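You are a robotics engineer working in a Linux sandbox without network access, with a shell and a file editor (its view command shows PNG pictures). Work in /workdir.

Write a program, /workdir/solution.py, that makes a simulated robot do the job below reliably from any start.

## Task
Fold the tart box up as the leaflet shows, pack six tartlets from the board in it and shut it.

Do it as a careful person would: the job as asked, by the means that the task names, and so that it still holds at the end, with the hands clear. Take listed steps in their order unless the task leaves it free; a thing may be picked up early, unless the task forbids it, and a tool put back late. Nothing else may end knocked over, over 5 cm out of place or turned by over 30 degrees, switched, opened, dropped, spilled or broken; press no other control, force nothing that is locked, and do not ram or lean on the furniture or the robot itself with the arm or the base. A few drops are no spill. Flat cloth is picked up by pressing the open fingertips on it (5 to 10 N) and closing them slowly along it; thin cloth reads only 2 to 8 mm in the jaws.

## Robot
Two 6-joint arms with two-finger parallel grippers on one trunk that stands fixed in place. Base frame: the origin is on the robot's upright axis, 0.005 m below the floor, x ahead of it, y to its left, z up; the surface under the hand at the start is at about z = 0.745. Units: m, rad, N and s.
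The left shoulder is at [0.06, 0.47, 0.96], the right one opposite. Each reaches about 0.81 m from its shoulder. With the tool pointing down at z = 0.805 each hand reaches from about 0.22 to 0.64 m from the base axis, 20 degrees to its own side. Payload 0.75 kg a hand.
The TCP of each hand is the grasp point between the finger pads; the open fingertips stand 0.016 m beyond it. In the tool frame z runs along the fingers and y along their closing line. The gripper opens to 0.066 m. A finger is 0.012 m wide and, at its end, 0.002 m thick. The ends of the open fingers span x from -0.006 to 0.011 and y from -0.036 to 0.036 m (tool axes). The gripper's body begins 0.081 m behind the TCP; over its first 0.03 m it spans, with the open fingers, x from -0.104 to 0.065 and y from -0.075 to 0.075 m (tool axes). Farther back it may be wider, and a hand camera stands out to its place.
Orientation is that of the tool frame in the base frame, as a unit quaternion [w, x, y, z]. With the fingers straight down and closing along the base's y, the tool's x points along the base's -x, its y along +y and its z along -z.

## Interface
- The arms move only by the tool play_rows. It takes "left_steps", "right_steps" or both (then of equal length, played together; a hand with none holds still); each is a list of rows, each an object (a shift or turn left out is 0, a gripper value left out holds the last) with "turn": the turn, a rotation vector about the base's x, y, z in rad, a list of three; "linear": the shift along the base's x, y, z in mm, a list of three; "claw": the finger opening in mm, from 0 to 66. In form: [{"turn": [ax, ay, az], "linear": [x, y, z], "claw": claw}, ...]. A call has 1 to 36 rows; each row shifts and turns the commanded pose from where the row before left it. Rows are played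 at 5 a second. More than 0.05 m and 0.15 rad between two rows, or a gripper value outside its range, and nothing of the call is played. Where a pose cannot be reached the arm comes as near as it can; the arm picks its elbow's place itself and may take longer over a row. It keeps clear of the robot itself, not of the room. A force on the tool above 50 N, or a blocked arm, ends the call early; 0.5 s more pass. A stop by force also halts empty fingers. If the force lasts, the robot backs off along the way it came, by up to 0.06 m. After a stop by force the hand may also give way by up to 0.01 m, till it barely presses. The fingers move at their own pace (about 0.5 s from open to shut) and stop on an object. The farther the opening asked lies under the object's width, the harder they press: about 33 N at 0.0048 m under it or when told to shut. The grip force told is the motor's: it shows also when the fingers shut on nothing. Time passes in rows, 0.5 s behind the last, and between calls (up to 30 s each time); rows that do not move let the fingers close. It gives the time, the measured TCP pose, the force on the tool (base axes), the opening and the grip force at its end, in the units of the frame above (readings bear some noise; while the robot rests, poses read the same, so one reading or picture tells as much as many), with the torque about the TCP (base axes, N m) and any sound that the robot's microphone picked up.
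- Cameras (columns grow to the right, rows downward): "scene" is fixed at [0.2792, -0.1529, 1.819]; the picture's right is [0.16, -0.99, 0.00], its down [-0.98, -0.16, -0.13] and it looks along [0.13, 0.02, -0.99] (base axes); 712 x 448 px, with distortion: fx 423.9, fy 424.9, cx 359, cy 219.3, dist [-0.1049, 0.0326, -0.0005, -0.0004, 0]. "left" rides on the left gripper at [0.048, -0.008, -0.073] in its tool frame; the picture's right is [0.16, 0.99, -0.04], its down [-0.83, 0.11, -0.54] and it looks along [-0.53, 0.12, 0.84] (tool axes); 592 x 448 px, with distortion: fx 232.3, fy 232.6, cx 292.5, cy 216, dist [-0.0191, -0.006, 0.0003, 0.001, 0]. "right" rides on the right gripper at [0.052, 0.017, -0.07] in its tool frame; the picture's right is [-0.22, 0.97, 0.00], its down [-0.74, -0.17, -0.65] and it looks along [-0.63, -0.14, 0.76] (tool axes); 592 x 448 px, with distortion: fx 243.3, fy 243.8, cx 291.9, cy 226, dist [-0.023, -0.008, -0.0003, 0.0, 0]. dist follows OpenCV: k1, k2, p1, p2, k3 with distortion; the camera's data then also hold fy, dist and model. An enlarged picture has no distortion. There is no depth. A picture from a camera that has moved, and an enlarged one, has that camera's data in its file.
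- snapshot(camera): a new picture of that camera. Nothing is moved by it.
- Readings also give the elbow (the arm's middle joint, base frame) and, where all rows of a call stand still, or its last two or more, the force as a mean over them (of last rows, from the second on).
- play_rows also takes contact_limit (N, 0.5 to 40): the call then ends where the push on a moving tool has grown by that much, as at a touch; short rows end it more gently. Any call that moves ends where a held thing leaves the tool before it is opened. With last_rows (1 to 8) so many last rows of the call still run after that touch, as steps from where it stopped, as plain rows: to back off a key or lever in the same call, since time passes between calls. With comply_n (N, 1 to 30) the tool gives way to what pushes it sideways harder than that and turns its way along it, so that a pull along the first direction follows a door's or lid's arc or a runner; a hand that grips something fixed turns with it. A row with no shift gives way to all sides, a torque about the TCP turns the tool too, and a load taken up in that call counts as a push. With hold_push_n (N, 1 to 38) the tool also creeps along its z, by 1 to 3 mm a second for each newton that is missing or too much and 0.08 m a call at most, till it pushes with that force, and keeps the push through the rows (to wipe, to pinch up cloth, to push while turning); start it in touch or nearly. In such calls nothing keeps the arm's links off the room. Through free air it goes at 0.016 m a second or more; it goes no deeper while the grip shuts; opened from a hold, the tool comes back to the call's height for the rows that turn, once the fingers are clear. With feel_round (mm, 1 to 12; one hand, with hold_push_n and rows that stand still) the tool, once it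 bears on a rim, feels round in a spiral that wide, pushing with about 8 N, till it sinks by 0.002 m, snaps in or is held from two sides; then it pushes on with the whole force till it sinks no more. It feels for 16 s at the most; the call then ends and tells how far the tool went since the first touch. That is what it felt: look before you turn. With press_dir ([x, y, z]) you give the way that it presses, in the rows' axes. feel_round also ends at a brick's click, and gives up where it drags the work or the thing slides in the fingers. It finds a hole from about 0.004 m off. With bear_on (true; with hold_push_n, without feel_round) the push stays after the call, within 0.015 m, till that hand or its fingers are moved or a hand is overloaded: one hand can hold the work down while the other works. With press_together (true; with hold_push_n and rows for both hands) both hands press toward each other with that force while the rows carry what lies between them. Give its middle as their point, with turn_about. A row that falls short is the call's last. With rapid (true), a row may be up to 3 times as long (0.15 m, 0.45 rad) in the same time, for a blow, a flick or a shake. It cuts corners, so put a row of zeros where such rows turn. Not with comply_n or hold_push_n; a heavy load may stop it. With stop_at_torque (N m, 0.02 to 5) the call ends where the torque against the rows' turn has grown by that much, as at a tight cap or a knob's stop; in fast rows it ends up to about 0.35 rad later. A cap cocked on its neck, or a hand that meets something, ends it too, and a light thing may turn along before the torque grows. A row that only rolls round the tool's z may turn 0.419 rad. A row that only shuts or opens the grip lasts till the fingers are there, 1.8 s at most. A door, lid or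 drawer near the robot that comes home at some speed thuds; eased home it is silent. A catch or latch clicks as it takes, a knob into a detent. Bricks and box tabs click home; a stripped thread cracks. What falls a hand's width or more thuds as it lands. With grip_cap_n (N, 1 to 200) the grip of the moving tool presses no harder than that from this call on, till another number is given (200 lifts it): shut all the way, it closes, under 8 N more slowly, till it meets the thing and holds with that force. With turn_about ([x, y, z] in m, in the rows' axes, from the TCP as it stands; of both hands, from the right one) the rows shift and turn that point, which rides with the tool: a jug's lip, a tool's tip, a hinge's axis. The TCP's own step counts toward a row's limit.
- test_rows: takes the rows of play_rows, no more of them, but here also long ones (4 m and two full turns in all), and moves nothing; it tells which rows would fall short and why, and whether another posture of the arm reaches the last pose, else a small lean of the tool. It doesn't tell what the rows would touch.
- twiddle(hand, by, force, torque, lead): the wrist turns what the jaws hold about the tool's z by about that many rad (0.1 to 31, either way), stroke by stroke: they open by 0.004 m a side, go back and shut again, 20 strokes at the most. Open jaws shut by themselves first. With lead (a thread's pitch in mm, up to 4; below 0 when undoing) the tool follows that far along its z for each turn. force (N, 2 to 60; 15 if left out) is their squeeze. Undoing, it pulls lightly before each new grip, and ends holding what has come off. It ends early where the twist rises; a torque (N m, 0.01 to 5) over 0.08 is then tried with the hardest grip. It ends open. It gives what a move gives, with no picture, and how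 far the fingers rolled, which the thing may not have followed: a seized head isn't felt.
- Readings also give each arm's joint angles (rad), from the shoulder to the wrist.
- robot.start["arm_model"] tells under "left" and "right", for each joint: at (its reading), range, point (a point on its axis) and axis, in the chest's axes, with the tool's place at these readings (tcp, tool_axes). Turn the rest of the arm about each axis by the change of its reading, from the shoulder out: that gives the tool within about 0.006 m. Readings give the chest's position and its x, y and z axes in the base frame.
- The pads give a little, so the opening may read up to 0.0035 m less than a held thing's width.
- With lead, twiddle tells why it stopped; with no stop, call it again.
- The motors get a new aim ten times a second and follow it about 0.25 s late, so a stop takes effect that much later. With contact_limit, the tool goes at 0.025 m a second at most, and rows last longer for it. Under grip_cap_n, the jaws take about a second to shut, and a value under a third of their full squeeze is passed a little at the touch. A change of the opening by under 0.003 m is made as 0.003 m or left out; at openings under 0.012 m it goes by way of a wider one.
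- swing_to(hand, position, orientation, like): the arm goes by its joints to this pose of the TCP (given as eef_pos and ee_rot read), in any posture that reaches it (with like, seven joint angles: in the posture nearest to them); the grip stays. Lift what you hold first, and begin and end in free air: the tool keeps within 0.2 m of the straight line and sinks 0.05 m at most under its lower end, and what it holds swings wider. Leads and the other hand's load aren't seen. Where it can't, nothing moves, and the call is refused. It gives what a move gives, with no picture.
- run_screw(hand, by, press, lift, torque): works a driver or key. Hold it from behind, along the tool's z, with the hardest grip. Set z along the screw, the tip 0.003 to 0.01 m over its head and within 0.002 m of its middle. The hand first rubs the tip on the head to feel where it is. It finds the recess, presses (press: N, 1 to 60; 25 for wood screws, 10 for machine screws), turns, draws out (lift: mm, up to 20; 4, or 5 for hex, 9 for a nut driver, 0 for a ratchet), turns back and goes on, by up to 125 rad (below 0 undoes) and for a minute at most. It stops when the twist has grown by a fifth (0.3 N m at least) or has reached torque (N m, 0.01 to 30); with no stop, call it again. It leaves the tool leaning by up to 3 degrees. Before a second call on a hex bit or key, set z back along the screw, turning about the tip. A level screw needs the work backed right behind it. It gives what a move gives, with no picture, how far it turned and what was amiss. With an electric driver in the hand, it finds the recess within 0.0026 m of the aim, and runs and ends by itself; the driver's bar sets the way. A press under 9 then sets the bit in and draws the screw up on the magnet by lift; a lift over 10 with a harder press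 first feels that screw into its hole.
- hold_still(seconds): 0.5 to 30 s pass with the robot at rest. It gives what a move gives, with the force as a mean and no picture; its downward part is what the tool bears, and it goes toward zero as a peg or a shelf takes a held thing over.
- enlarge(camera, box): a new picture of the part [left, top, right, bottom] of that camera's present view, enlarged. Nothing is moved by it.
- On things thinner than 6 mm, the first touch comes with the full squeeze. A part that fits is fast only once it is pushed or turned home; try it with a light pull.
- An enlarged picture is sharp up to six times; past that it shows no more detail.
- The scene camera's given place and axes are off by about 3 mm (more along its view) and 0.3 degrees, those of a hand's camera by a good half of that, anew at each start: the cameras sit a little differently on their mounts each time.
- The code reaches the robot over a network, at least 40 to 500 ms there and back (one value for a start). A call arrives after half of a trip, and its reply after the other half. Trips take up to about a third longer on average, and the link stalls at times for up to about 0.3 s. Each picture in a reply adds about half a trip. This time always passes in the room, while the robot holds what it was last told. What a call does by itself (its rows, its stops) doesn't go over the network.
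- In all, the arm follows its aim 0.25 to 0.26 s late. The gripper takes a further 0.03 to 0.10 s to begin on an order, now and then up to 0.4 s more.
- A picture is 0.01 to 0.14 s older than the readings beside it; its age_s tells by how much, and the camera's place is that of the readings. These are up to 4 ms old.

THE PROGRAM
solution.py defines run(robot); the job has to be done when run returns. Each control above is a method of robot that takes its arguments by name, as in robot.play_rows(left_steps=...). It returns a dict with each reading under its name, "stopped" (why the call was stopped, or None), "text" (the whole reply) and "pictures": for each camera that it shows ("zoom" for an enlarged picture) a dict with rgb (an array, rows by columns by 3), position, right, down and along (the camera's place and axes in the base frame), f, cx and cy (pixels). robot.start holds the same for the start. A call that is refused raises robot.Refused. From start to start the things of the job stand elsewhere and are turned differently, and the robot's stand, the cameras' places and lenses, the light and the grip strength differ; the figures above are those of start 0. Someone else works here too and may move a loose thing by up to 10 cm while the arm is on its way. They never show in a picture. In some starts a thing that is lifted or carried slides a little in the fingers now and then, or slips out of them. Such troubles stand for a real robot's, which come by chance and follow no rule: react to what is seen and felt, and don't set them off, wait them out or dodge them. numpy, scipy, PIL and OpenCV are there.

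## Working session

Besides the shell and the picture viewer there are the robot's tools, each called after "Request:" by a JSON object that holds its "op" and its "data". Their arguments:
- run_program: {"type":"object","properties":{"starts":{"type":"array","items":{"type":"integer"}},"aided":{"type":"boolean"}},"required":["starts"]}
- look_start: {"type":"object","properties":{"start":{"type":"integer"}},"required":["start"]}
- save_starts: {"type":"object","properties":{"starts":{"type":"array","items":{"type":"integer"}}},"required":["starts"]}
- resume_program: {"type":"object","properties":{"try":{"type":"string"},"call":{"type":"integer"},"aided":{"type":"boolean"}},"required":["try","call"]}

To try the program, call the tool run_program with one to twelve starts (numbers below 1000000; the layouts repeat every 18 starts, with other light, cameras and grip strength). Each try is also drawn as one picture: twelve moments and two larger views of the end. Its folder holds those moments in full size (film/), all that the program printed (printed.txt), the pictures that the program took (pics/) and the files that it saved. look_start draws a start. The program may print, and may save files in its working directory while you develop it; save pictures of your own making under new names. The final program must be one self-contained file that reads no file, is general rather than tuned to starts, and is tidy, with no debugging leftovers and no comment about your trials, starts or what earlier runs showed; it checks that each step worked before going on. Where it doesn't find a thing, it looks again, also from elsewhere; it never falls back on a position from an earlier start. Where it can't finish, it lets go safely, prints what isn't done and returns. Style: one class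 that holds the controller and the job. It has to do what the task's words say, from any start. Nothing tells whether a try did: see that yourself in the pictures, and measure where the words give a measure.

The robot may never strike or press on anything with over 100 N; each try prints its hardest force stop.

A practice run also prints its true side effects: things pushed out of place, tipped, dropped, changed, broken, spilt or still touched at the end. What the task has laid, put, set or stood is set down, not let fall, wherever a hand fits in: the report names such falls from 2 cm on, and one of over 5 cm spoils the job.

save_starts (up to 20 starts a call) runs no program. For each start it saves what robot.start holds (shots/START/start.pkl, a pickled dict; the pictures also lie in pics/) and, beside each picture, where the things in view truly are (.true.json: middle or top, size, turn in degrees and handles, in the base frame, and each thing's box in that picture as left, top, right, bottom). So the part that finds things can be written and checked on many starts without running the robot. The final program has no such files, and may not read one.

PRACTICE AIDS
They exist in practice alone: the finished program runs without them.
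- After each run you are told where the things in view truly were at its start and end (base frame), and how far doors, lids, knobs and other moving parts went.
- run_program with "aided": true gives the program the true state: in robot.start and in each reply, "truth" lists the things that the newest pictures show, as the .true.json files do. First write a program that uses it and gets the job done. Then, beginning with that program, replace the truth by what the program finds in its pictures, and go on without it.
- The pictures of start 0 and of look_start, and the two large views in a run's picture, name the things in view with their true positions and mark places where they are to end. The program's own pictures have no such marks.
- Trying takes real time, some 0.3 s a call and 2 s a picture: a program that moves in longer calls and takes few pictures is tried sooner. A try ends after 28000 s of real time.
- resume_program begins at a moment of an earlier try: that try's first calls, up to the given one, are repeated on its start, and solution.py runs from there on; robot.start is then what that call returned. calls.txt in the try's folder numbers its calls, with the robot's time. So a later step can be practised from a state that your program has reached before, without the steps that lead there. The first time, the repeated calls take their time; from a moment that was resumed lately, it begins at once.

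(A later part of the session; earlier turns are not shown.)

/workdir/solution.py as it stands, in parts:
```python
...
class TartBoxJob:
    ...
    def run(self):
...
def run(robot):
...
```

```bash
cd /workdir && cat src/d_see.py src/e_plan.py src/f_flap.py
```

```text
    # ---- Seeing

    def picture(self, camera, reply=None):
        pictures = (reply or self.call("snapshot", camera=camera))["pictures"]
        picture = dict(pictures.get("zoom") or pictures[camera], camera=camera)
        picture["smooth"] = cv2.GaussianBlur(picture["rgb"].astype(np.float32), (0, 0), 0.7)
        eye, axes = np.array(picture["position"]) * 1000, np.c_[picture["right"], picture["down"], picture["along"]]
        if camera in HANDS:
            tcp, tool = self.read_pose(camera)
            picture["motors"], eye, axes = self.motors(camera), (eye - tcp) @ tool, tool.T @ axes
        picture["mount"] = eye, axes
        return picture

    def close_up(self, places, margin):
        """An enlarged scene picture of some places and their surroundings."""
        whole = self.overview
        eye, axes = self.camera(whole)
        pixels = project(whole, (places - eye) @ axes)
        margin *= whole["f"] / (eye[2] - self.table)
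        box = np.clip([pixels.min(0) - margin, pixels.max(0) + margin], 0, whole["rgb"].shape[1::-1])
        return self.picture("scene", self.call("enlarge", camera="scene", box=box.astype(int).ravel().tolist()))

    def camera(self, picture, errors=None):
        """The true place and axes of the camera that took a picture."""
        eye, axes = picture["mount"]
        if picture["camera"] not in HANDS:
            return eye, axes
        errors = self.errors[picture["camera"]] if errors is None else errors
        tcp, tool = self.pose(picture["camera"], picture["motors"], errors)
        return tcp + tool @ (eye + errors[9:12]), tool @ turn(np.radians(errors[12:])) @ axes

    def shadow(self, points):
        """The places on the table that these points hide from the scene camera."""
        eye = self.camera(self.overview)[0]
        return eye + (points - eye) * (eye[2] - self.table) / np.maximum(eye[2] - points[:, 2:], 1)

    def box_frame(self, box=None):
        x, y, yaw = self.box if box is None else box
        return vec(x, y, self.table), about(Z, yaw)

    def box_outline(self):
        origin, axes = self.box_frame()
        return origin + place_points(panel_frames(self.angles), RIM_PANEL, RIM_POINT) @ axes.T

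    def seen_from_box(self, camera, box=None):
        origin, axes = self.box_frame(box)
        return (camera[0] - origin) @ axes, axes.T @ camera[1]

    def top_view(self, picture, height=0.0, grid=GRID):
        """The picture laid onto a grid of places, at a height over the table."""
        eye, axes = self.camera(picture)
        points = (np.dstack([grid, np.full(grid.shape[:2], self.table + height)]) - eye) @ axes
        return sample(picture["smooth"], project(picture, points)) * (points[..., 2:] > 0.5 * np.linalg.norm(points, axis=2)[..., None])

    def table_and_card(self, picture):
        """Which cells of GRID show bare table, and which show something white."""
        view = self.top_view(picture)
        green, light = greenness(view), view[..., 1]
        middle = (abs(GRID - (470, 200)) < (200, 500)).all(2) & (light > 60)
        table_green = np.percentile(green[middle], 85)
        table_light = np.median(light[middle & (abs(green - table_green) < 0.04)])
        bright = middle & (light > table_light) & (green < table_green - 0.08) & (green > table_green - 0.4)
        card_green = np.median(green[bright]) if bright.any() else table_green - 0.25
        share = (green - card_green) / (table_green - card_green)
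        return (share > 0.55) & (light > 0.45 * table_light), (abs(share) < 0.45) & (light > 0.75 * table_light)

    def search_box(self, picture, within, turned):
        """The place and yaw, so near the present ones, at which the box's plan best covers something white with table around it."""
        table, card = (mask.astype(np.float32) for mask in self.table_and_card(picture))
        frames, best = panel_frames(self.angles), (-np.inf, None)
        for yaw in self.box[2] + np.arange(-turned, turned, 3):
            shape = np.zeros((191, 191), np.float32)
            for name, (axes, shift) in frames.items():
                corners = (panel_edges(PANELS[name][3])[0] @ axes.T + shift) @ about(Z, yaw).T
                cv2.fillConvexPoly(shape, np.round(corners[:, 1::-1] / CELL + 95).astype(np.int32), 1)
            border = cv2.dilate(shape, np.ones((9, 9))) - shape
            score = sum(cv2.filter2D(image, -1, kernel, borderType=cv2.BORDER_CONSTANT)
                        for image, kernel in ((0.3 * card - 2 * table, shape), (table - 3 * card, border)))
            score[np.linalg.norm(GRID - self.box[:2], axis=2) > within] = -np.inf
            if score.max() > best[0]:
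                best = score.max(), vec(*GRID[np.unravel_index(score.argmax(), score.shape)], yaw)
        return best[1]

    def find_blank(self):
        """Find the flat blank; its known size also gives the table's height."""
        def model(x, picture):
            eye, axes = self.seen_from_box(self.camera(picture), x[:3])
            return eye - Z * x[3], axes, {}

        table = self.table
        for view in self.searching_views():
            self.box = np.zeros(3)
            self.box = self.search_box(view, np.inf, 180)
            for enlarged in (False, True):
                picture = self.close_up(self.box_outline(), 25) if enlarged else self.picture("scene")
                x, good, bad = fit_outline([picture], model, np.r_[self.box, 0], vec(15, 15, 4, 8), (8, 5, 3, 2))
                self.box, self.table = x[:3], self.table + x[3]
            print("blank", self.box, round(self.table, 1), good, bad)  # DEV
            if good > 2 * bad + 50:
                return
            self.table = table
        raise Trouble("the flat box is not to be seen")

    def calibration_views(self, hand, count):
        """Poses from which the hand's camera sees the blank, picked to tell the most about the arm's errors."""
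        origin, box_axes = self.box_frame()
        marks = origin + RIM_POINT[(abs(RIM_POINT[:, :2] - (0, 75)) > (120, 255)).any(1)][::5] @ box_axes.T
        picture, random, options = self.picture(hand, self.robot.start), np.random.default_rng(0), []
        for _ in range(6000):
            at = vec(random.uniform(*LANE), origin[1] + random.uniform(-330, 330), self.table + random.uniform(100, 170))
            along = unit(origin + box_axes @ vec(random.uniform(-90, 90), random.uniform(-170, 300), 0) - at - Z * 90)
            point = waypoint(at, tool_axes(along, about(Z, random.uniform(0, 360))[0]), 66, speed=0)
            if along[2] > -cos(42) or at[0] - 200 * along[0] > LANE[1] + 50 or not self.can_reach(hand, point, 0.3):
                continue
            picture["motors"] = self.joints(hand, point["tcp"], point["axes"])
            cameras = [self.camera(picture, errors) for errors in np.r_[np.zeros((1, 15)), np.diag(ARM_ERRORS) / 100]]
            pixels = np.array([project(picture, (marks - eye) @ axes) for eye, axes in cameras])
            shown = (abs(pixels[0] - (296, 105)) < (270, 85)).all(1) & (unit(marks - cameras[0][0]) @ cameras[0][1][:, 2] > 0.6)
            if shown.sum() >= 14:
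                slope = (pixels[1:] - pixels[0])[:, shown].reshape(15, -1) * 100 / np.sqrt(shown.sum())
                options.append((slope @ slope.T, picture["motors"], point))
            if len(options) == 150:
                break
        known, chosen = np.eye(15), []
        for _ in range(min(count, len(options))):
            chosen.append(options.pop(int(np.argmax([np.linalg.slogdet(known + option[0])[1] for option in options]))))
            known += chosen[-1][0]
        q = self.motors(hand)
        while chosen:
            _, q, point = chosen.pop(int(np.argmin([abs(option[1] - q).max() for option in chosen])))
            yield point

    def calibrate(self, hand, count):
        """Learn the arm's errors from pictures of the flat blank."""
        def model(errors, picture):
            return *self.seen_from_box(self.camera(picture, errors)), {}

        pictures = []
        for point in list(self.calibration_views(hand, count)):
            self.travel(hand, point)
            pictures.append(self.picture(hand))
        errors, good, bad = fit_outline(pictures, model, self.errors[hand], ARM_ERRORS, (40, 30, 20, 12, 6, 3, 3), np.zeros(15))
        self.errors[hand] = errors
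        self.wanted[hand] = self.pose(hand)
        print(hand, errors.round(2), good, bad)  # DEV

    def at(self, place, along, closing, claw, box=None, push=(0, 0, 0), **more):
        """A waypoint given in the box's frame."""
        origin, axes = self.box_frame(box)
        return waypoint(origin + axes @ place, axes @ tool_axes(along, closing), claw, push=axes @ push, **more)

    def fit_box(self, pictures, loose):
        """The box's place and its loose creases' angles that fit the pictures, and how many outline points fit and don't."""
        def model(x, picture):
            return *self.seen_from_box(self.camera(picture), x[:3]), {**self.angles, **dict(zip(loose, x[3:]))}

        start = np.r_[self.box, [self.angles[name] for name in loose]]
        return fit_outline(pictures, model, start, vec(8, 8, 2, *loose.values()), (30, 20, 12, 8, 4, 3))

    def view_from_above(self, place, height):
        """A picture of a place on the table from the nearer hand's camera."""
        hand = min(HANDS, key=lambda name: np.linalg.norm(SHOULDER[name][:2] - place))
        self.hover(hand, vec(*place, self.table), [about(Z, yaw)[0] for yaw in range(0, 360, 45)], height)
        picture = self.picture(hand)
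        self.park(hand)
        return picture

    def searching_views(self):
        """Pictures of the whole table: from the scene camera, and then from a hand's if the hands are free."""
        yield self.picture("scene")
        yield self.picture("scene")
        if all(map(self.is_parked, HANDS)):
            yield self.view_from_above(vec(400, 200), 330)

    def look(self, loose=(), hands=()):
        """Correct the box's place, and the angles of the loose creases (name: how far each may be off).

        If no hand is on the box and it isn't where it was left, it is sought round about. Returns the pictures that were used.
        """
        def fit(bonus=0):
            pictures = [self.close_up(self.box_outline(), 40)] + [self.picture(hand) for hand in hands]
            x, good, bad = self.fit_box(pictures, loose)
            return dict(score=2 * good - bad + bonus, good=good, bad=bad, x=x, pictures=pictures)

        loose, before = dict(loose), self.box
        best, views = fit(60), self.searching_views()
        while best["good"] < 0.8 * best["bad"] + 10 and not np.any(list(self.push.values())) and (view := next(views, None)):
            print("search", best["good"], best["bad"])  # DEV
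            self.box = self.search_box(view, 220, 60)
            best, self.box = max(best, fit(), key=lambda found: found["score"]), before
        self.counts = best["good"], best["bad"]  # DEV
        if best["good"] < 0.3 * best["bad"] + 20:
            if all(map(self.is_parked, HANDS)):
                raise Trouble("the box is not to be seen")
        else:
            self.box = best["x"][:3]
            self.angles.update(zip(loose, best["x"][3:]))
        return best["pictures"]

    def edge_angle(self, picture, name, least_fit):
        """A flap's angle, from where its cut edge shows as a brown line. That of a flat flap doesn't show."""
        parent, out = PANELS[name][:2]
        edge = (RIM_PANEL == list(PANELS).index(name)) & (RIM_OUT @ (PANELS[parent][1] if name.endswith("ear") else out) > 0.5)
        eye, axes = self.seen_from_box(self.camera(picture))
        width = int(4 * picture["f"] / eye[2]) * 2 + 1
        brown = cv2.GaussianBlur(np.log((picture["smooth"][..., 0] + 8) / (picture["smooth"][..., 2] + 8)), (0, 0), width / 10)
        lines = cv2.GaussianBlur(cv2.morphologyEx(brown, cv2.MORPH_TOPHAT, np.ones((width, width))), (0, 0), width / 8)
        angles = np.arange(-5.0, 126)
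        points = np.array([place_points(panel_frames({**self.angles, name: angle}), RIM_PANEL[edge], RIM_POINT[edge]) for angle in angles])
        fit = sample(lines, project(picture, (points - eye) @ axes)).mean(1)
        print("edge", "".join(w[0] for w in name.split()), angles[fit.argmax()], round(fit.max(), 3))  # DEV
        return angles[fit.argmax()] if fit.max() > least_fit else 0.0

    def inspect(self, *flaps):
        """With the hands out of the way, see where the box is and how far these flaps stay folded."""
        self.park(*HANDS)
        picture = self.look(dict.fromkeys(flaps, 10))[0]
        for name in flaps:
            if name.endswith(("side", "ear", "wing")):
                middle = self.box_outline()[RIM_PANEL == list(PANELS).index(name), :2].mean(0)
                self.angles[name] = self.edge_angle(picture, name, 0.05) or self.edge_angle(self.view_from_above(middle, 180), name, 0.013)

    def insist(self, step, enough, *flaps):
        """Do a step again and again till its flaps are seen to stay folded far enough."""
        self.vigour = dict.fromkeys(HANDS, 1.0)
        for _ in range(3):
            unfolded = [name for name in flaps if self.angles[name] < enough]
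            if not unfolded:
                return
            try:
                step(*unfolded)
            except Trouble as trouble:
                print(f"Trouble folding the {unfolded[0]}: {trouble}")
                self.let_go()
            self.inspect(*flaps)
        if any(self.angles[name] < enough - 4 for name in flaps):
            raise Trouble(f"the {flaps[0]} won't stay folded")

    # ---- Where on the table the box is worked on

    def map_table(self, picture):
        """Note the table's top, the board, and what else stands about."""
        def cleaned(mask):
            mask = cv2.morphologyEx(mask.astype(np.uint8), cv2.MORPH_OPEN, np.ones((3, 3)))
            return cv2.morphologyEx(mask, cv2.MORPH_CLOSE, np.ones((9, 9)))

        def filled(cells):
            return cv2.fillConvexPoly(np.zeros(GRID.shape[:2], np.uint8), cv2.convexHull(np.round(cells).astype(np.int32)), 1)

        def largest(mask):
            outlines = cv2.findContours(cleaned(mask), cv2.RETR_EXTERNAL, cv2.CHAIN_APPROX_SIMPLE)[0]
            if not outlines:
                raise Trouble("the table or the board is not to be seen")
            return filled(max(outlines, key=cv2.contourArea))

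        view, (table, white) = self.top_view(picture), self.table_and_card(picture)
        own = filled((np.r_[self.box_outline(), self.shadow(self.box_outline())][:, :2] - GRID[0, 0])[:, ::-1] / CELL)
        self.support = largest(table | own)
        self.board = largest(np.where(own, self.board, self.support & (view[..., 0] > 1.35 * view[..., 2] + 5) & ~table & ~white))
        tall = cleaned(white & self.support & (1 - cv2.dilate(own | self.board, np.ones((5, 5)))))
        self.heights = np.minimum(tall * 6 + 1.9 * depth_in(tall), 270) + self.board * BOARD

    def room(self, places):
        """How far some places are from the things on the table."""
        return on_grid(depth_in(self.heights == 0) - depth_in(self.heights > 0), places)

    def clearance(self, boxes):
        """How far the box, as it is now, would be from other things at each of these places."""
        outline = place_points(panel_frames(self.angles), RIM_PANEL, RIM_POINT)[:, :2].astype(np.float32)
        corners = cv2.convexHull(outline)[:, 0]
        points = [a + (b - a) * part for a, b in zip(corners, np.roll(corners, 1, 0)) for part in np.arange(0, 1, 25 / np.linalg.norm(b - a))]
        points += [(0, y) for y in range(-80, 260, 40)]
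        return np.min([self.room(on_boxes(boxes, *point)) for point in points], 0)

    def work_place(self, step, *later):
        """The best place for the box for a step of the job, and if may be for later ones; where it lies, if that will do."""
        boxes = np.stack(np.meshgrid(np.arange(300, 460, 4), np.arange(-60, 400, 4), np.arange(-20, 21, 2.5)), -1).reshape(-1, 3)
        boxes = np.r_[[self.box], boxes]

        def beyond(hand, reach, x, y):
            return np.linalg.norm(on_boxes(boxes, x, y) - SHOULDER[hand][:2] - self.errors[hand][6:8], axis=1) - reach

        def too_near(x, *ys):
            return 2 * (PLINTH_EDGE + self.errors["left"][6] + 25 - np.max([on_boxes(boxes, x, y)[:, 0] for y in ys], 0))

        def too_low(x, y, height):
            return (on_grid(self.heights, on_boxes(boxes, x, y)) - height) / 2

        def off_table(x, y):
            return 50 - 50 * on_grid(self.support, on_boxes(boxes, x, y))

        shortfalls = {
            "left side": [too_near(-189, -45, 45), beyond("left", 550, 100, 0)],
            "right side": [too_near(-125, 0), beyond("left", 550, 110, 0), too_low(185, 0, 90)],
            "left front ear": [too_near(-184, -126), beyond("left", 560, -60, -126), 0.5 * beyond("right", 690, 50, -170)],
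            "right front ear": [beyond("left", 552, 100, -126), 5 * beyond("left", 565, 100, -126), too_low(195, -100, 90)],
            "front": [too_near(-170, 45), 12 - self.room(on_boxes(boxes, -68, -215)), 0.5 * beyond("right", 700, -68, -66),
                      2 * beyond("right", 745, -68, -66), beyond("left", 560, 96, 0), too_low(170, 0, 100)],
            "back": [too_near(-184, 121), 0.5 * beyond("right", 670, -96, -46), beyond("left", 550, 100, 0), too_low(192, 100, 105)],
            "right lid wing": [too_near(-90, 290), beyond("left", 530, 130, 230)],
            "left lid wing": [too_near(-174, 205, 250), beyond("left", 530, 130, 230), off_table(-85, 260)],
            "packing": [too_near(-172, -110), too_near(-90, 336), 0.1 * beyond("right", 570, 56, 32), beyond("left", 560, -96, 45), beyond("left", 620, 0, -16)],
        }
        general = [2 * (16 - self.clearance(boxes)), off_table(-85, -80), off_table(-85, 80)]
        cost = (np.maximum(shortfalls[step] + general, 0) ** 2).sum(0) + 0.3 * (boxes[:, 2] ** 2 + np.linalg.norm(boxes - self.box, axis=1))
        if cost[0] < cost.min() + 100:
            return self.box
        cost += sum(0.1 * (np.maximum(shortfalls[name], 0) ** 2).sum(0) for name in later) + 1000 * (cost > cost.min() + 50)
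        return boxes[cost.argmin()]

    def slide_way(self, goal):
        """The places through which the box gets to the goal with the most room to spare."""
        count = int(max(np.linalg.norm((goal - self.box)[:2]) / 12, abs(goal - self.box)[2] / 2.5)) + 2
        bows = [vec(x, y, 0) for x in range(-60, 61, 20) for y in range(-60, 61, 20)]
        ways = np.linspace(self.box, goal, count) + np.array([np.outer(sin(np.linspace(0, 180, count)), bow) for bow in bows])
        squeeze = np.maximum(20 - self.clearance(ways.reshape(-1, 3)), 0).reshape(len(bows), -1)
        return ways[((squeeze ** 2).mean(1) + 0.3 * np.linalg.norm(bows, axis=1)).argmin()]

    # ---- Folding a flap with one hand: one finger holds the card down inside the crease, the other works the flap

    def rolled(self, flap, roll):
        """The way the fingers point and close when the hand is rolled over a crease."""
        out = flap["out"]
        along = (out * sin(roll) - Z * cos(roll)) * cos(flap["skew"]) + np.cross(out, Z) * sin(flap["skew"])
        return along, flap["sense"] * (out * cos(roll) + Z * sin(roll))

    def straddle(self, flap, inside, height, roll, gap, claw=None, press=0.0, pull=0.0, **more):
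        """The holding fingertip `inside` the crease, with the hand rolled so that the other finger rises."""
        return self.at(flap["crease"] - flap["out"] * inside + Z * height, *self.rolled(flap, roll), gap if claw is None else claw,
                       finger=-flap["sense"], gap=gap, push=-press * Z - pull * flap["out"], **more)

    def flaps(self, name):
        """The places along a flap's crease, and the turns of the hand, at which it can be worked."""
        _, out, crease, corners = PANELS[name]
        corners, lengthwise = np.c_[corners, np.zeros(len(corners))], abs(np.cross(out, Z))
        edge = corners[corners @ out > (corners @ out).max() - 1] @ lengthwise
        return [dict(name=name, out=out, length=(corners @ out).max() - crease, sense=sense, skew=skew, aside=abs(aside),
                     crease=out * crease + lengthwise * (edge.mean() + aside * np.ptp(edge)))
                for aside in (0, 0.27, -0.27) for sense in (1, -1) for skew in (0, 12, -12, 24, -24)]

    def flap(self, name):
        """The handiest way for the left hand to straddle a flap's crease."""
        def effort(flap):
            way = [self.straddle(flap, 63.5 - flap["length"] + roll / 4, CARD, roll, 66 - roll, press=30, pull=4) for roll in range(0, 43, 7)]
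            return min(self.effort("left", way), self.effort("left", way[:-1]) + 100) + 30 * flap["aside"]

        return min((dict(flap, effort=effort(flap)) for flap in self.flaps(name)), key=lambda flap: flap["effort"])

    def hold_down(self, flap, inside, roll, press):
        self.approach("left", [self.straddle(flap, inside, height, roll, 66) for height in (75, 10)])
        self.move([self.straddle(flap, inside, CARD, roll, 66, press=press * k / 3, pull=k, speed=5) for k in range(4)])
        self.errors["left"][8] -= 0.6 * np.clip(self.tip_height("left", -flap["sense"]) - CARD, -4, 4)

    def easing(self, flap, inside, roll, press):
        """The way to let a flap spring back slowly."""
        return [self.straddle(flap, inside, CARD, roll, gap, press=press) for gap in np.r_[np.arange(self.gap("left") + 4, 64, 6), 66]]

    def lift_off(self, flap, inside, roll):
        self.move([self.straddle(flap, inside, CARD, roll, 66, press=12), self.straddle(flap, inside, 8, roll, 66),
                   self.straddle(flap, inside, 12, 0, 66), self.straddle(flap, min(inside, 25), 60, 0, 66)])

    def prying(self, flap, inside, most):
        """Roll, gap and flap angle, step by step, as a hand that pinches the flap's edge rolls about its holding finger."""
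        length, first, steps = flap["length"], self.angles[flap["name"]], []
        depth = max(length * sin(first) - 0.7, 0)
        for angle in np.arange(first, 115, 3):
            edge = vec(inside + length * cos(angle), length * sin(angle) - 2.7)
            gap = np.sqrt(max(edge @ edge - depth ** 2, 1))
            roll = bearing(edge) - bearing((gap, depth))
            if roll < most and (roll < 15 or self.can_reach("left", self.straddle(flap, inside, CARD, roll, gap), 0.02)):
                steps.append((roll, gap - 1, angle))
        return steps

    def lift_edge(self, flap, squeeze):
        """Lift a flat flap by the friction on its cut edge. Pressing hard and pulling inwards keeps the holding finger from slipping."""
        def pinch(step, press=53, pull=18):
            return self.straddle(flap, inside, CARD, *step[:2], 48, press, pull)

        inside = 63.5 - flap["length"]
        steps = self.prying(flap, inside, 29)
        self.hold_down(flap, inside, steps[0][0], 14)
        self.move([pinch(steps[0], 14, 1)] * 8 + [pinch(steps[1], 14, 1), pinch(steps[1], 30, 4)], grip_cap_n=6)
        vigour = 1.0
        for part in (steps[1:2] * 3, steps[2:3], steps[3:6], steps[6:]):
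            self.vigour["left"] = vigour
            self.move([pinch(step) for step in part], grip_cap_n=squeeze)
            vigour = min(vigour + (HARDEST_PUSH + 2 - np.linalg.norm(self.reading["left_contact_force"])) / 45, 1.7)
        self.vigour["left"] = 1.0
        if self.reading["left_grip_force"] > 4:
            self.angles[flap["name"]] = rest_angle(steps[-1][2])
        self.move(self.easing(flap, inside, steps[-1][0], 26))
        self.lift_off(flap, inside, steps[-1][0])

    def pry(self, flap, enough, press=30):
        """Pinch a flap that is off the table and roll it higher; then again, with a deeper hold each time."""
        name = flap["name"]
        inside = 63.5 - flap["length"] * cos(self.angles[name]) - 2 * sin(self.angles[name])
        self.hold_down(flap, inside, -2, press)
        for _ in range(4):
            (_, gap, _), *steps = self.prying(flap, inside, 41)
            self.move([self.straddle(flap, inside, CARD, -2, gap, gap - 12, press, 6)] * 6, grip_cap_n=12)
            self.move([self.straddle(flap, inside, CARD, roll, gap, max(gap - 12, 0), press + 6, 8) for roll, gap, _ in steps])
            roll, gap, angle = steps[-1]
            held = self.reading["left_grip_force"] > 4
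            self.move(self.easing(flap, inside, roll, press) + [self.straddle(flap, inside, CARD, 0, 66, press=press)] * held)
            if not held:
                break
            self.angles[name], roll = rest_angle(angle - 4), 0
            if self.angles[name] > enough + 3:
                break
        self.lift_off(flap, inside, roll)

    def bend(self, flap, end, press=28):
        """Close the fingers on a flap that is off the table, roll the hand on over it, and let it come back slowly."""
        length, angle = flap["length"], self.angles[flap["name"]]
        inside = min(60 - length * cos(angle), 45)
        end = end if inside > length + 3 else min(end, 140)     # or the flap's edge would meet the holding finger
        steps = [(0, 66, angle)]
        for a in np.arange(angle, end, 0.5):
            face = np.linspace(0, length, 100)[:, None] * vec(cos(a), sin(a)) + vec(inside + 1.6 * sin(a), -2 - 1.6 * cos(a))
            if a < 138:
                roll = np.clip((a - 65) * 0.75, 0, 42)
                touched = np.argmax(face @ vec(cos(roll), sin(roll)) * (face @ vec(-sin(roll), cos(roll)) >= 0))
            else:
                roll = bearing(face[touched])
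            gap = min(face[touched] @ vec(cos(roll), sin(roll)) - 1, steps[-1][1])
            if steps[-1][1] - gap >= 3 or abs(roll - steps[-1][0]) > 4 or a >= end - 0.5:
                steps.append((roll, gap, a))
        steps = [step for step in steps if not step[0] or self.can_reach("left", self.straddle(flap, inside, CARD, *step[:2]), 0.02)]
        end = steps[-1][2]
        self.hold_down(flap, inside, 0, press)
        self.move([self.straddle(flap, inside, CARD, roll, gap, None, press, np.interp(a, (30, 120, 150), (2, 5, 0))) for roll, gap, a in steps],
                  grip_cap_n=200)
        rest = self.angles[flap["name"]] = rest_angle(end)
        back = [step for step in steps[::-1] if step[2] > rest - 15]
        self.move([self.straddle(flap, inside, CARD, roll, gap, None, press) for roll, gap, _ in back])
        self.move(self.easing(flap, inside, back[-1][0], press))
        self.lift_off(flap, inside, back[-1][0])

    def on_wall(self, flap, angle, up, box=None, **more):
        """The fingertips shut on a standing flap, `up` from its crease."""
        out, roll = flap["out"], np.clip(angle - 90, 0, 50)
        return self.at(flap["crease"] + Z * CARD / 2 + (out * cos(angle) + Z * sin(angle)) * up, *self.rolled(flap, roll), 0, box, **more)

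    def crease(self, name, end=152, press=24):
        """Take a standing side by its top and press it over."""
        angle, rest = self.angles[name], rest_angle(end - 16)
        angles = np.r_[np.arange(angle, end, 5), end, np.arange(end, rest, -4)]
        self.follow("left", self.best_ways(left=[
            pinching([self.on_wall(flap, a, 35, push=-Z * np.interp(a, (85, 100, 145), (0, 5, press))) for a in angles], 44)
            for flap in self.flaps(name) if not flap["aside"]]))
        self.angles[name] = rest

    def carry(self, *steps):
        """Slide the box by one of its sides to where the next steps are best done."""
        def sliding(flap):
            angle = self.angles[flap["name"]]
            return pinching([self.on_wall(flap, a, 26, box) for a, box in ((angle, self.box), *((90, box) for box in boxes), (angle, goal))], 48)

        handles = [name for name in SIDE_WALLS if self.angles[name] > 40]
        for _ in range(2):
            goal = self.work_place(*steps)
            if goal is self.box or not handles:
                return
            print("goal", steps[0], goal, self.clearance(goal[None]))  # DEV
            boxes = self.slide_way(goal)
            self.follow("left", self.best_ways(left=[sliding(flap) for name in handles for flap in self.flaps(name)]))
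            self.box = goal
            self.park("left")
            self.look()

    def raise_flap(self, name, enough):
        for squeeze in (13, 13, 11, 15, 12, 10, 14, 12):
            flap = self.flap(name)
            below = self.straddle(flap, 16, 0, 0, 66)
            self.hover("left", below["tcp"], [below["axes"][:, 1]], 150)
            self.angles[name] = self.edge_angle(self.look({name: 15}, ["left"])[1], name, 0.013) or np.clip(self.angles[name], 0, enough)
            if self.angles[name] > enough:
                return
            if self.angles[name] > 11:
                self.pry(flap, enough)
            else:
                self.lift_edge(flap, squeeze)
        raise Trouble(f"the {name} won't come up")
```

```bash
cd /workdir && cat src/g_front.py src/h_back.py src/j_shut.py
```

```text
    # ---- The sides and the front

    def fold_side(self, name):
        self.carry(name, *FRONT_STEPS)
        self.raise_flap(name, 44)
        self.carry(name, *FRONT_STEPS)
        self.crease(name)

    def fold_sides(self):
        for name in sorted(SIDE_WALLS, key=lambda name: self.flap(name)["effort"]):
            self.insist(self.fold_side, 70, name)

    def leaning(self, hand, lean, aside=0.0):
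        """The way the fingers point, in the box's frame, when a hand leans back towards its shoulder."""
        origin, axes = self.box_frame()
        return unit((origin - SHOULDER[hand]) * (1, 1, 0)) @ axes @ about(Z, -aside) * sin(lean) - Z * cos(lean)

    def ear_ways(self, name, far=158):
        """Ways for the left hand to twist an ear in by its free end. Its side leans out, so that the ear clears the base."""
        wall, out, _, corners = PANELS[name]
        up = PANELS[wall][1]

        def twisting(first, sense):
            angles = np.r_[np.linspace(first, far, 12), far, np.linspace(far, rest_angle(far), 8)]
            way = pinching([self.astride(name, {wall: 82, name: angle}, (up * 127.5 + out * (abs(corners[1][1]) - 17))[:2], -up, sense)
                            for angle in angles], 40 if first == self.angles[name] else 54)
            # Where the wrist can't turn all the way, the open hand pushes the ear through the first part.
            aside = self.box_frame()[1] @ (up * 0.8 - out * 0.14) * (first - self.angles[name])
            return [shifted(point, aside) for point in way[:2]] + [dict(way[1], speed=8)] + way[2:]

        return [twisting(first, sense) for first in (self.angles[name], max(self.angles[name], 52)) for sense in (1, -1)]

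    def fold_front_ear(self, name):
        """The right hand presses the blank down while the left folds the ear."""
        def pressing(x, y, along, sense):
            return [self.at(vec(0, y, height) - PANELS[PANELS[name][0]][1] * x, along, np.cross(along, Z) * sense, 0, push=-Z * press, speed=5)
                    for height, press in ((70, 0), (12, 0), (CARD, 0), (CARD, 5), (CARD, 11))]

        self.see_tartlets()
        self.carry(name, "front")
        way, hold = self.best_ways(left=self.ear_ways(name), right=[
            pressing(x, y, self.leaning("right", lean, aside), sense) for x, y in ((0, -170), (20, -170), (40, -170), (75, -170), (50, -146), (72, -146))
            for lean in range(28, 53, 4) for aside in (-15, 0, 15) for sense in (1, -1)])
        self.follow("right", hold, within=4)
        self.follow("left", way)
        self.angles[name] = 82
        self.move(right=hold[:0:-1])

    def fold_front_ears(self):
        for side in SIDES.values():
            self.insist(self.fold_front_ear, 74, side + " front ear")

    def over_front_wall(self, steps, sense, lean):
        """One fingertip `inside` the front wall's crease at a height, the other one outside."""
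        return [dict(self.at(vec(55, inside - 86.5, height), -Z * cos(lean) + X * sin(lean), Y * sense, claw, finger=sense,
                             gap=max(claw, inside), push=-Z * press, speed=5), hold=(sense, lean)) for inside, height, claw, press in steps]

    def tipped(self, grip, edge, degrees):
        """Where a hand that grips the box must go to tip it over one of its bottom edges."""
        origin, axes = self.box_frame()
        pivot, tilt = origin + axes @ edge, about(axes @ unit(np.cross(Z, edge)), degrees)
        return dict(grip, tcp=pivot + tilt @ (grip["tcp"] - pivot), axes=tilt @ grip["axes"], push=np.zeros(3), speed=5)

    def roll_front_wall(self):
        """The left hand tips the box; the right gets a finger under the front wall, stands it up and rolls it over.

        Returns the way by which that finger eases off and presses again.
        """
        def sweep(leans, aside):
            steps = [(back - 135, 70, 0, 0), (back - 120, 9, 0, 0), (-88, 11, 0, 0)]
            steps += [(-84 * cos(a), 84 * sin(a), 2 * sin(a), 2 * cos(a)) for a in range(18, 91, 12)]
            steps += [(11, 81, 4, -2), (20, 74, 3, -4), (25, 64, 2, -6), (27, 55, 1, -8), (27, 50, 1, -8)]
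            steps += [(24, 62, 0, 0), (28, 68, 0, 0), (23, 68, 0, 0), (27, 60, 2, -4), (29, 50, 3, -7)]
            return [self.at(vec(-68, s - 86.5, z), self.leaning("right", np.interp(s, (-88, 0), leans), aside), Y, 40, finger=-1,
                            push=vec(0, ahead, up), speed=8) for s, z, ahead, up in steps]

        def grip(flap):
            upright = self.on_wall(flap, 89, 28, speed=5)
            tipped = self.tipped(upright, X * 100, 9)
            return taking(self.on_wall(flap, self.angles["left side"], 28), 36) + [upright, tipped, shifted(tipped, self.box_frame()[1] @ Y * back)]

        # Where the finger has no room to come down before the blank, the box draws back for it.
        back = next((by for by in (0, 16) if all(on_grid(self.heights, on_boxes(self.box[None], x, y + by)) <= top
                                                 for x in (-98, -77, -56) for y, top in ((-215, 0), (-240, BOARD)))), 30)
        later = self.over_front_wall([(37, 50, 54, 0)], -1, -8)
        hold, way = self.best_ways(left=[grip(flap) for flap in self.flaps("left side") if flap["crease"][1] > 20 and not flap["skew"]],
                                   right=[sweep((first, last), aside) for first in (35, 40) for last in (35, 40, 45, 50, 55, 60)
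                                          for aside in (-20, -10, 0, 12, 20)], keep_clear=later)
        upright, tipped = hold[-3:-1]
        self.follow("left", hold)
        self.follow("right", way[:3])
        self.move([tipped] + [dict(upright, push=-Z * press) for press in (0, 10, 20)])
        self.move(right=way[3:-5])
        self.move(leaving(upright))
        self.angles.update({"front wall": 90, "wall top": 90, "inner wall": 5, "left side": 90, "right side": 90,
                            "left front ear": 90, "right front ear": 90})
        return way[-5:]

    def seat_far_ear(self, easing):
        """With the far side held upright and the right finger easing off, the far ear slips in under the front wall's top."""
        way = self.best_ways(left=[taking(self.on_wall(flap, 88, 28), 36) + [self.on_wall(flap, 92, 28, push=-Z * 20)]
                                   for flap in self.flaps("right side")])
        self.follow("left", way)
        self.move(right=easing)
        self.move(leaving(way[-1]))

    def take_over_front_wall(self, easing):
        """The left hand sets a finger on the inner wall, which gives when nothing props it; then the right hand lifts off."""
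        take = [(37, 110, 54, 0), (37, 58, 54, 0), (37, 49, 54, 4), (37, 40, 54, 4), (22, 10, 24, 4)]
        for _ in range(6):
            self.seat_far_ear(easing)
            way = self.best_ways(left=[self.over_front_wall(take, sense, lean) for sense in (1, -1) for lean in (-8, 0, 8)])[:-1]
            self.follow("left", way, within=2)
            if self.pose("left")[0][2] < way[-1]["tcp"][2] + 5.5:
                self.move(right=[shifted(easing[-1], Z * 25, push=Z * 2), backed(shifted(easing[-1], Z * 25), 30, 40)])
                return way[0]["hold"]
            self.move(way[1::-1])
        raise Trouble("the inner wall won't turn down")

    def tuck_inner_wall(self, hold):
        """One finger of the left hand backs the front wall while the other turns the inner wall down to its slots."""
        down = [(36, 34, 48, 4), (34, 28, 40, 3), (30, 25, 32, 2), (26, 23, 27, 2), (23, 18, 23.5, 2), (22, 12, 23.5, 3), (22, 10, 23.5, 4)]
        self.look()
        self.move(self.over_front_wall(down, *hold))
        # The tabs bind on the floor and creep on under a lasting squeeze, the faster the lower it is.
        for squeezes in range(30):
            gap = self.gap("left")
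            if gap < 10.5:
                break
            if squeezes % 4 == 1:
                self.move(self.over_front_wall([(gap + 3, height, gap + 9, press) for height, press in ((12, 0), (12, 0), (6, 2), (6, 2), (6, 0))], *hold))
            self.move(self.over_front_wall([(gap - 5, 7 if squeezes else 14, 0, 0)] * 10, *hold))
        self.angles["inner wall"] = 90

    def press_tabs_home(self, hold):
        """While the left hand pinches the two walls together, the right presses on their top till both tabs have clicked."""
        def pressing(lean, aside):
            return [self.at(vec(-68, -74, height), self.leaning("right", lean, aside), Y, 40, finger=-1, speed=5) for height in (80, 62, 50)]

        above, near, top = self.best_ways(right=[pressing(lean, aside) for lean in range(35, 61, 5) for aside in (-20, -10, 0, 12, 20)])
        down = self.box_frame()[1] @ vec(0, 0.15, -1)
        for _ in range(3):
            self.move(self.over_front_wall([(10, 9, 0, press) for press in (0, 8, 14, 14, 14)], *hold))
            self.settle("right", [dict(above, speed=0), near], 2)
            for press in (8, 16, 24, 32):
                self.move(right=[dict(top, push=down * press * part) for part in (0.5, 1, 1, 1, 1)])
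                if self.clicks >= 2:
                    break
            self.move(self.over_front_wall([(10, 13, 0, 0), (11, 13, 12, 0), (14, 13, 18, 0)] + [(22, 13, 36, 0)] * 3, *hold))
            if self.clicks >= 2:
                break
            self.move(right=[top, near])
        self.move(self.over_front_wall([(22, 70, 36, 0)], *hold))
        self.move(right=[top, above])
        self.inspect("front wall")
        if self.clicks < 2:
            raise Trouble("the front wall's tabs won't click home")

    def fold_front_wall(self):
        self.look()
        self.see_tartlets()
        self.carry("front")
        self.clicks = 0
        easing = self.roll_front_wall()
        self.look()
        hold = self.take_over_front_wall(easing)
        self.tuck_inner_wall(hold)
        self.press_tabs_home(hold)

    # ---- The back and the lid

    def astride(self, name, angles, place, along, sense):
        """The fingertips shut on a panel. The place and the way they point are given as on the flat blank."""
        axes, shift = panel_frames(angles)[name]
        return self.at(axes @ vec(*place, CARD / 2) + shift, axes @ along, axes[:, 2] * sense, 0)

    def hold_box(self):
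        """The right hand takes the near side by its front end, with its bulk turned away from the lid."""
        grips = [self.astride("left side", {"left side": 89}, (-130.5, -46), X * cos(lean) + Y * sin(lean), sense)
                 for sense in (1, -1) for lean in (35, 40)]
        way = self.best_ways(right=[taking(grip, 30) + [dict(grip, push=-Z * 12)] for grip in grips if grip["axes"][2, 0] > 0])
        self.follow("right", [dict(way[1], tcp=way[1]["tcp"] + Z * 45)] + way[1:])
        return way[-1]

    def release_box(self, grip):
        away = self.box_frame()[1] @ vec(-3, -16, 22)
        self.move(right=[backed(grip, 0, claw) for claw in (0, 30, 30)] + [dict(backed(grip, 0, 30), tcp=grip["tcp"] + away * k) for k in (1, (4, 4, 1))])

    def fold_back_ears(self, *names):
        """One finger pushes each ear round and squeezes it against its side, which the other finger backs."""
        def squeezing(sign, sense, lean):
            steps = [(-18, 38, 32), (-18, 38, 32), (8, 36, 18), (22, 27, 16), (30, 12, 16), (33, -5, 16), (31, -18, 14), (25, -27, 10),
                     (17, -32, 6), (11, -34, 4), (7, -35, 3), (7, -35, 3)]
            steps += steps[:3:-1] + [(30, 12, 16)]
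            return [self.at(vec(sign * (96.5 - inside), 83.3 + behind, 28 if 0 < k < len(steps) - 1 else 75), Y * -sin(lean) - Z * cos(lean),
                            X * sense, inside + outside - 2, finger=-sign * sense, speed=9) for k, (inside, behind, outside) in enumerate(steps)]

        grip = self.hold_box()
        self.look()
        for name in names:
            sign = PANELS[PANELS[name][0]][1][0]
            self.follow("left", self.best_ways(left=[squeezing(sign, sense, lean) for sense in (1, -1) for lean in (0, 12)]))
            self.angles[name] = 90
        self.release_box(grip)

    def fold_lid_wing(self, name):
        self.carry(name)
        self.raise_flap(name, 28)
        self.bend(self.flap(name), 174)

    def fold_lid_flap(self, name):
        self.raise_flap(name, 28)
        self.bend(self.flap(name), 113)

    def raise_back_wall(self, name):
        """The right hand tips the box; the left gets a finger under the lid and swings it up, which creases the back wall."""
        def sweep(sense, lean, aside):
            steps = [(262, 80), (246, 10), (196, 12)] + [(194 * cos(a), 194 * sin(a)) for a in (*range(12, 93, 10), 96, *range(90, 29, -10))]
            return [self.at(vec(0, 86.5 + s, z), about(Z, aside) @ vec(0, -sin(lean), -cos(lean)), Y * sense, 64, finger=sense, speed=12)
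                    for s, z in steps + [(205, 70), (245, 90)]]

        self.carry("back")
        grip = self.hold_box()
        self.look()
        way = self.best_ways(left=[sweep(sense, lean, aside) for sense in (1, -1) for lean in (40, 45) for aside in (0, 15, 30)])
        self.move(right=[self.tipped(grip, -Y * 88, 5)])
        self.follow("left", way[:3])
        self.move(right=[backed(grip, 0, 0), grip])
        self.move(way[3:])
        self.angles[name] = 28
        self.release_box(grip)

    def fold_back(self):
        self.carry("back")
        self.insist(self.fold_back_ears, 86, "left back ear", "right back ear")
        self.mark("be")  # DEV
        for side in ("right", "left"):
            self.insist(self.fold_lid_wing, 88, side + " lid wing")
        self.insist(self.fold_lid_flap, 45, "lid flap")
        self.mark("flat")  # DEV
        self.insist(self.raise_back_wall, 15, "back wall")

    # ---- Shutting

    def lengthwise(self, hold, place, lean, gap=0.0, finger=0, push=(0, 0), speed=10):
        """The front (-1) or rear (1) fingertip at a place (y, z) over the box's middle line, the hand leaning backwards."""
        sense, aside = hold
        along = (-Y * sin(lean) - Z * cos(lean)) * cos(aside) + X * sin(aside)
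        return dict(self.at(vec(0, *place), along, (Y * cos(lean) - Z * sin(lean)) * sense, gap, finger=finger * sense, speed=speed,
                            push=vec(0, *push)), hold=hold, lean=lean)

    def backing(self, hold):
        """The left hand's way from the lid to behind the back wall."""
        return [self.lengthwise(hold, (y, z), lean) for y, z, lean in ((10, 120, 45), (112, 75, 25), (106, 28, 10), (94, 28, 10))]

    def lower_lid(self):
        """The right hand holds the box while the left swings the back wall up and the lid over."""
        def pressing(hold, above, span=110, gap=0):
            return self.lengthwise(hold, on_lid(above, span), 45, gap, -1, -2 * vec(sin(above), cos(above)))

        def swing(hold):
            under = (383, 60, 24), (343, 30, 24), (243, 50, 24), (223, 54, 36), (203, 58, 48), (183, 62, 60), (163, 60, 66), (135, 57, 66)
            over = (84, 75, 50), (76, 95, 30), (67, 110, 10), (58, 110, 0), (49, 110, 0), (28, 110, 0)
            return [self.lengthwise(hold, (y, z), 45, gap, 1) for y, z, gap in under] + [pressing(hold, *step) for step in over]

        grip = self.hold_box()
        self.look()
        way = self.best_ways(left=[swing(hold) + self.backing(hold) for hold in LID_HOLDS])[:-5]
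        hold = way[0]["hold"]
        self.follow("left", way, within=3)
        self.release_box(grip)
        # A box that slides ahead under the finger leaves its back wall leaning; the finger then follows it.
        for above in (28, 22, 18):
            self.move([pressing(hold, above + 10), pressing(hold, above)])
            self.angles.update({"back wall": 90, "lid": 90 - above})
            self.look(LID_ANGLES)
            if self.angles["back wall"] > 86:
                break
        return hold

    def tuck_lid_flap(self, behind):
        """The right hand takes the lid over by its front crease and folds the flap in, while the left backs the box."""
        def right(place, push=0.0):
            return self.lengthwise(way[0]["hold"], place, way[0]["lean"], way[0]["claw"], -1, (push, -2), speed=4)

        def left(push=0.0):
            return self.lengthwise(behind, (94, 28), 10, push=(-push, 0), speed=4)

        def tucked(span):
            pushes, angles = np.linspace((0, flap), (6, 105), 8).T
            self.move([left(push) for push in pushes], [right(on_lid_flap(25, angle, span), push) for angle, push in zip(angles, pushes)])
            for push in (6, 8, 11, 15):
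                self.move([left(push)] * 2, [right(on_lid_flap(25, 105, span), push)] * 2)
                short = self.lag("right")[1] - self.lag("left")[1]
                print("tuck", push, self.lag("right") - self.lag("left"))  # DEV
                if short < 2:
                    break
            if short < -6 - push:
                raise Trouble("the finger has lost the lid's flap")
            if short < 5:
                self.move(right=[right(on_lid_flap(above, 103, span), push - 1) for above in (21, 18, 15, 13)])
            return short < 5 and self.lag("right")[2] > -6

        way = self.best_ways(right=[
            [self.lengthwise((sense, aside), on_lid_flap(above, 62), -lean, 33 / (sin(lean) + 0.3 * cos(lean)) - 2, -1) for above in (50, 40, 25, 13)]
            for sense in (1, -1) for aside in (0, 12, 24) for lean in (25, 32, 39, 45)])
        self.approach("right", [shifted(point, self.box_frame()[1] @ vec(0, -35, 0)) for point in way])
        self.look({**LID_ANGLES, "lid flap": 15}, ["right"])
        flap = self.angles["lid flap"] + 5
        self.settle("right", [right(on_lid_flap(36, flap))], 2.5)
        self.move(right=[right(on_lid_flap(above, flap)) for above in (30, 25)])
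        self.move(self.backing(behind))
        for span in (29, 32, 27):
            if tucked(span):
                break
            self.move([left()], [right(on_lid_flap(above, angle)) for above, angle in ((25, 95), (27, flap), (30, flap - 8))])
        else:
            raise Trouble("the lid's flap won't go in behind the front wall")
        self.move([left(push) for push in (4, 2, 0)], [right((y, 57), push) for y, push in ((-76, 4), (-77, 2), (-78, 0))])
        self.angles.update({"lid": 79, "lid flap": 98})
        self.look({**LID_ANGLES, "lid flap": 25})
        self.move([self.lengthwise(behind, place, lean) for place, lean in (((106, 30), 10), ((108, 72), 20), (on_lid(22, 105), 35), (on_lid(9, 105), 35))])
        self.move(right=[right((-86, 64)), dict(right((-125, 105)), speed=15)])

    def press_lid(self, behind):
        for above, push in (6, 3), (3, 3), (0, 3), (0, 5), (0, 7), (0, 10), (0, 14):
            self.move([self.lengthwise(behind, on_lid(above, 110), 35, push=(-push / 3, -push), speed=4)] * 2)
            ajar = self.tip_height("left") - on_lid(0, 110)[1]
            if not 0.5 < ajar < 18:
                break
        self.move([self.lengthwise(behind, on_lid(above, 110), 35, speed=4) for above in (0, 8)])

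    def lid_is_shut(self):
        """Whether the box's outline is that of a shut box rather than a sprung one, with no tartlets showing."""
        def fit(angles):
            self.angles.update(zip(LID_ANGLES, angles))
            _, good, bad = self.fit_box([picture], LID_ANGLES)
            print("fit", angles, good, bad)  # DEV
            return good / (good + bad + 20)

        middle = self.box_frame()[0][None]
        picture = self.close_up(np.r_[middle, middle + Z * 130], 170)
        shut = len(self.find_tartlets(picture, CARD, middle, 100)) < 2 and fit(LID_SHUT) > fit(LID_SPRUNG)
        self.angles.update(zip(LID_ANGLES, LID_SHUT if shut else LID_SPRUNG))
        return shut

    def shut_lid(self):
        if self.angles["lid"] > 20 and self.lid_is_shut():
            way = self.best_ways(left=[[self.lengthwise(hold, on_lid(above, 105), 35) for above in (40, 18)] for hold in LID_HOLDS])
            self.follow("left", way)
            behind = way[0]["hold"]
        else:
            self.look(dict.fromkeys(LID_ANGLES, 12))
            behind = self.lower_lid()
            self.tuck_lid_flap(behind)
        self.press_lid(behind)
        self.park(*HANDS)
        self.call("hold_still", seconds=5)
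        if not self.lid_is_shut():
            raise Trouble("the lid springs open")
```

```bash
cd /workdir && cat > mkfinal.sh <<'E'
#!/bin/bash
cd /workdir; cat src/[a-w]_*.py | grep -v '# DEV' > solution.py
printf '\n\ndef run(robot):\n    TartBoxJob(robot).run()\n' >> solution.py
python3 -m py_compile solution.py && python3 -m pyflakes solution.py 2>/dev/null; wc solution.py
E
chmod +x mkfinal.sh; ./mkfinal.sh; grep -n 'DEV' src/*.py | cut -c1-150; cat st.sh o.sh; cat dev/x2.py dev/x3.py
```

```text
 1734 11696 95874 solution.py
src/c_ctl.py:197:        if cost[best] > 100 or room[best] < 10: print("plan", round(cost[best]), round(room[best]))  # DEV
src/c_ctl.py:392:                print("REFUSED", hand)  # DEV
src/d_see.py:99:            print("blank", self.box, round(self.table, 1), good, bad)  # DEV
src/d_see.py:146:        print(hand, errors.round(2), good, bad)  # DEV
src/d_see.py:189:            print("search", best["good"], best["bad"])  # DEV
src/d_see.py:192:        self.counts = best["good"], best["bad"]  # DEV
src/d_see.py:212:        print("edge", "".join(w[0] for w in name.split()), angles[fit.argmax()], round(fit.max(), 3))  # DEV
src/f_flap.py:148:            print("goal", steps[0], goal, self.clearance(goal[None]))  # DEV
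src/h_back.py:68:        self.mark("be")  # DEV
src/h_back.py:72:        self.mark("flat")  # DEV
src/i_pack.py:40:            print("only", len(tartlets))  # DEV
src/i_pack.py:79:                print("transfer", hand, round(total), tartlets[k], round(yaw), twist, lean)  # DEV
src/i_pack.py:90:        print("offset", np.round(max(found), 2).round(1).tolist())  # DEV
src/i_pack.py:97:        print("holds", np.percentile(yellowness(view) * 100, (10, 50)).round(), round(self.gap(hand), 1), self.reading[hand + "_grip_
src/i_pack.py:160:            if self.filled.all() or len(tartlets) != 6: print("tarts", ((tartlets - origin) @ axes)[self.in_box(tartlets), :2].round
src/j_shut.py:54:                print("tuck", push, self.lag("right") - self.lag("left"))  # DEV
src/j_shut.py:97:            print("fit", angles, good, bad)  # DEV
#!/bin/bash
# st.sh run : one-line status per start
for d in /workdir/runs/$1*; do echo "${d##*_}: $(grep -h '^== mark' $d/out.txt | tail -2 | head -1 | cut -d' ' -f3-) | $(grep -h '^TROUBLE\|^Trouble\|held up\|Error\|^REFUSED\|^Not done\|^Packing\|^Shutting' $d/out.txt | sed 's/ (the readings are from after the stop)//; s/; the commanded pose is now the measured one//; s/.run., .exp., //' | cut -c1-${2:-130} | uniq -c | tr -s ' ' | tr '\n' ';')"; done
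#!/bin/bash
# o.sh run [tail-lines]
for d in /workdir/runs/$1*; do echo "# $d"; sed 's/ z([^)]*) y([^)]*)//; s/; the commanded pose is now the measured one//' $d/out.txt | tail -n ${2:-200} | cut -c1-${3:-190}; done
AIDED=False
QUIET|={'let_go','tuck_lid_flap'}
def exp(g):
    if g.stage=='packed':
        b=g.lower_lid()
        def boom(s,h): raise Trouble('x')
        Dev.lag=boom
        try: g.tuck_lid_flap(b)
        except Trouble as e: print(e)
        del Dev.lag
        g.move(right=[shifted(g.here("right"),Y*9,push=Y*9)]); g.let_go(); g.call('hold_still',seconds=3); g.mark('sprung')
    g.attempt('lid',g.shut_lid)
AIDED=False
QUIET|={'let_go','roll_front_wall','press_tabs_home'}
def exp(g):
    g.hh=min([(s,l) for s in (1,-1) for l in (-8,0,8)],key=lambda h:abs(g.over_front_wall([(37,40,54,4)],*h)[0]['axes']-g.wanted['left'][1]).sum())
    g.tuck_inner_wall(g.hh); g.press_tabs_home(g.hh); print(g.clicks)
```

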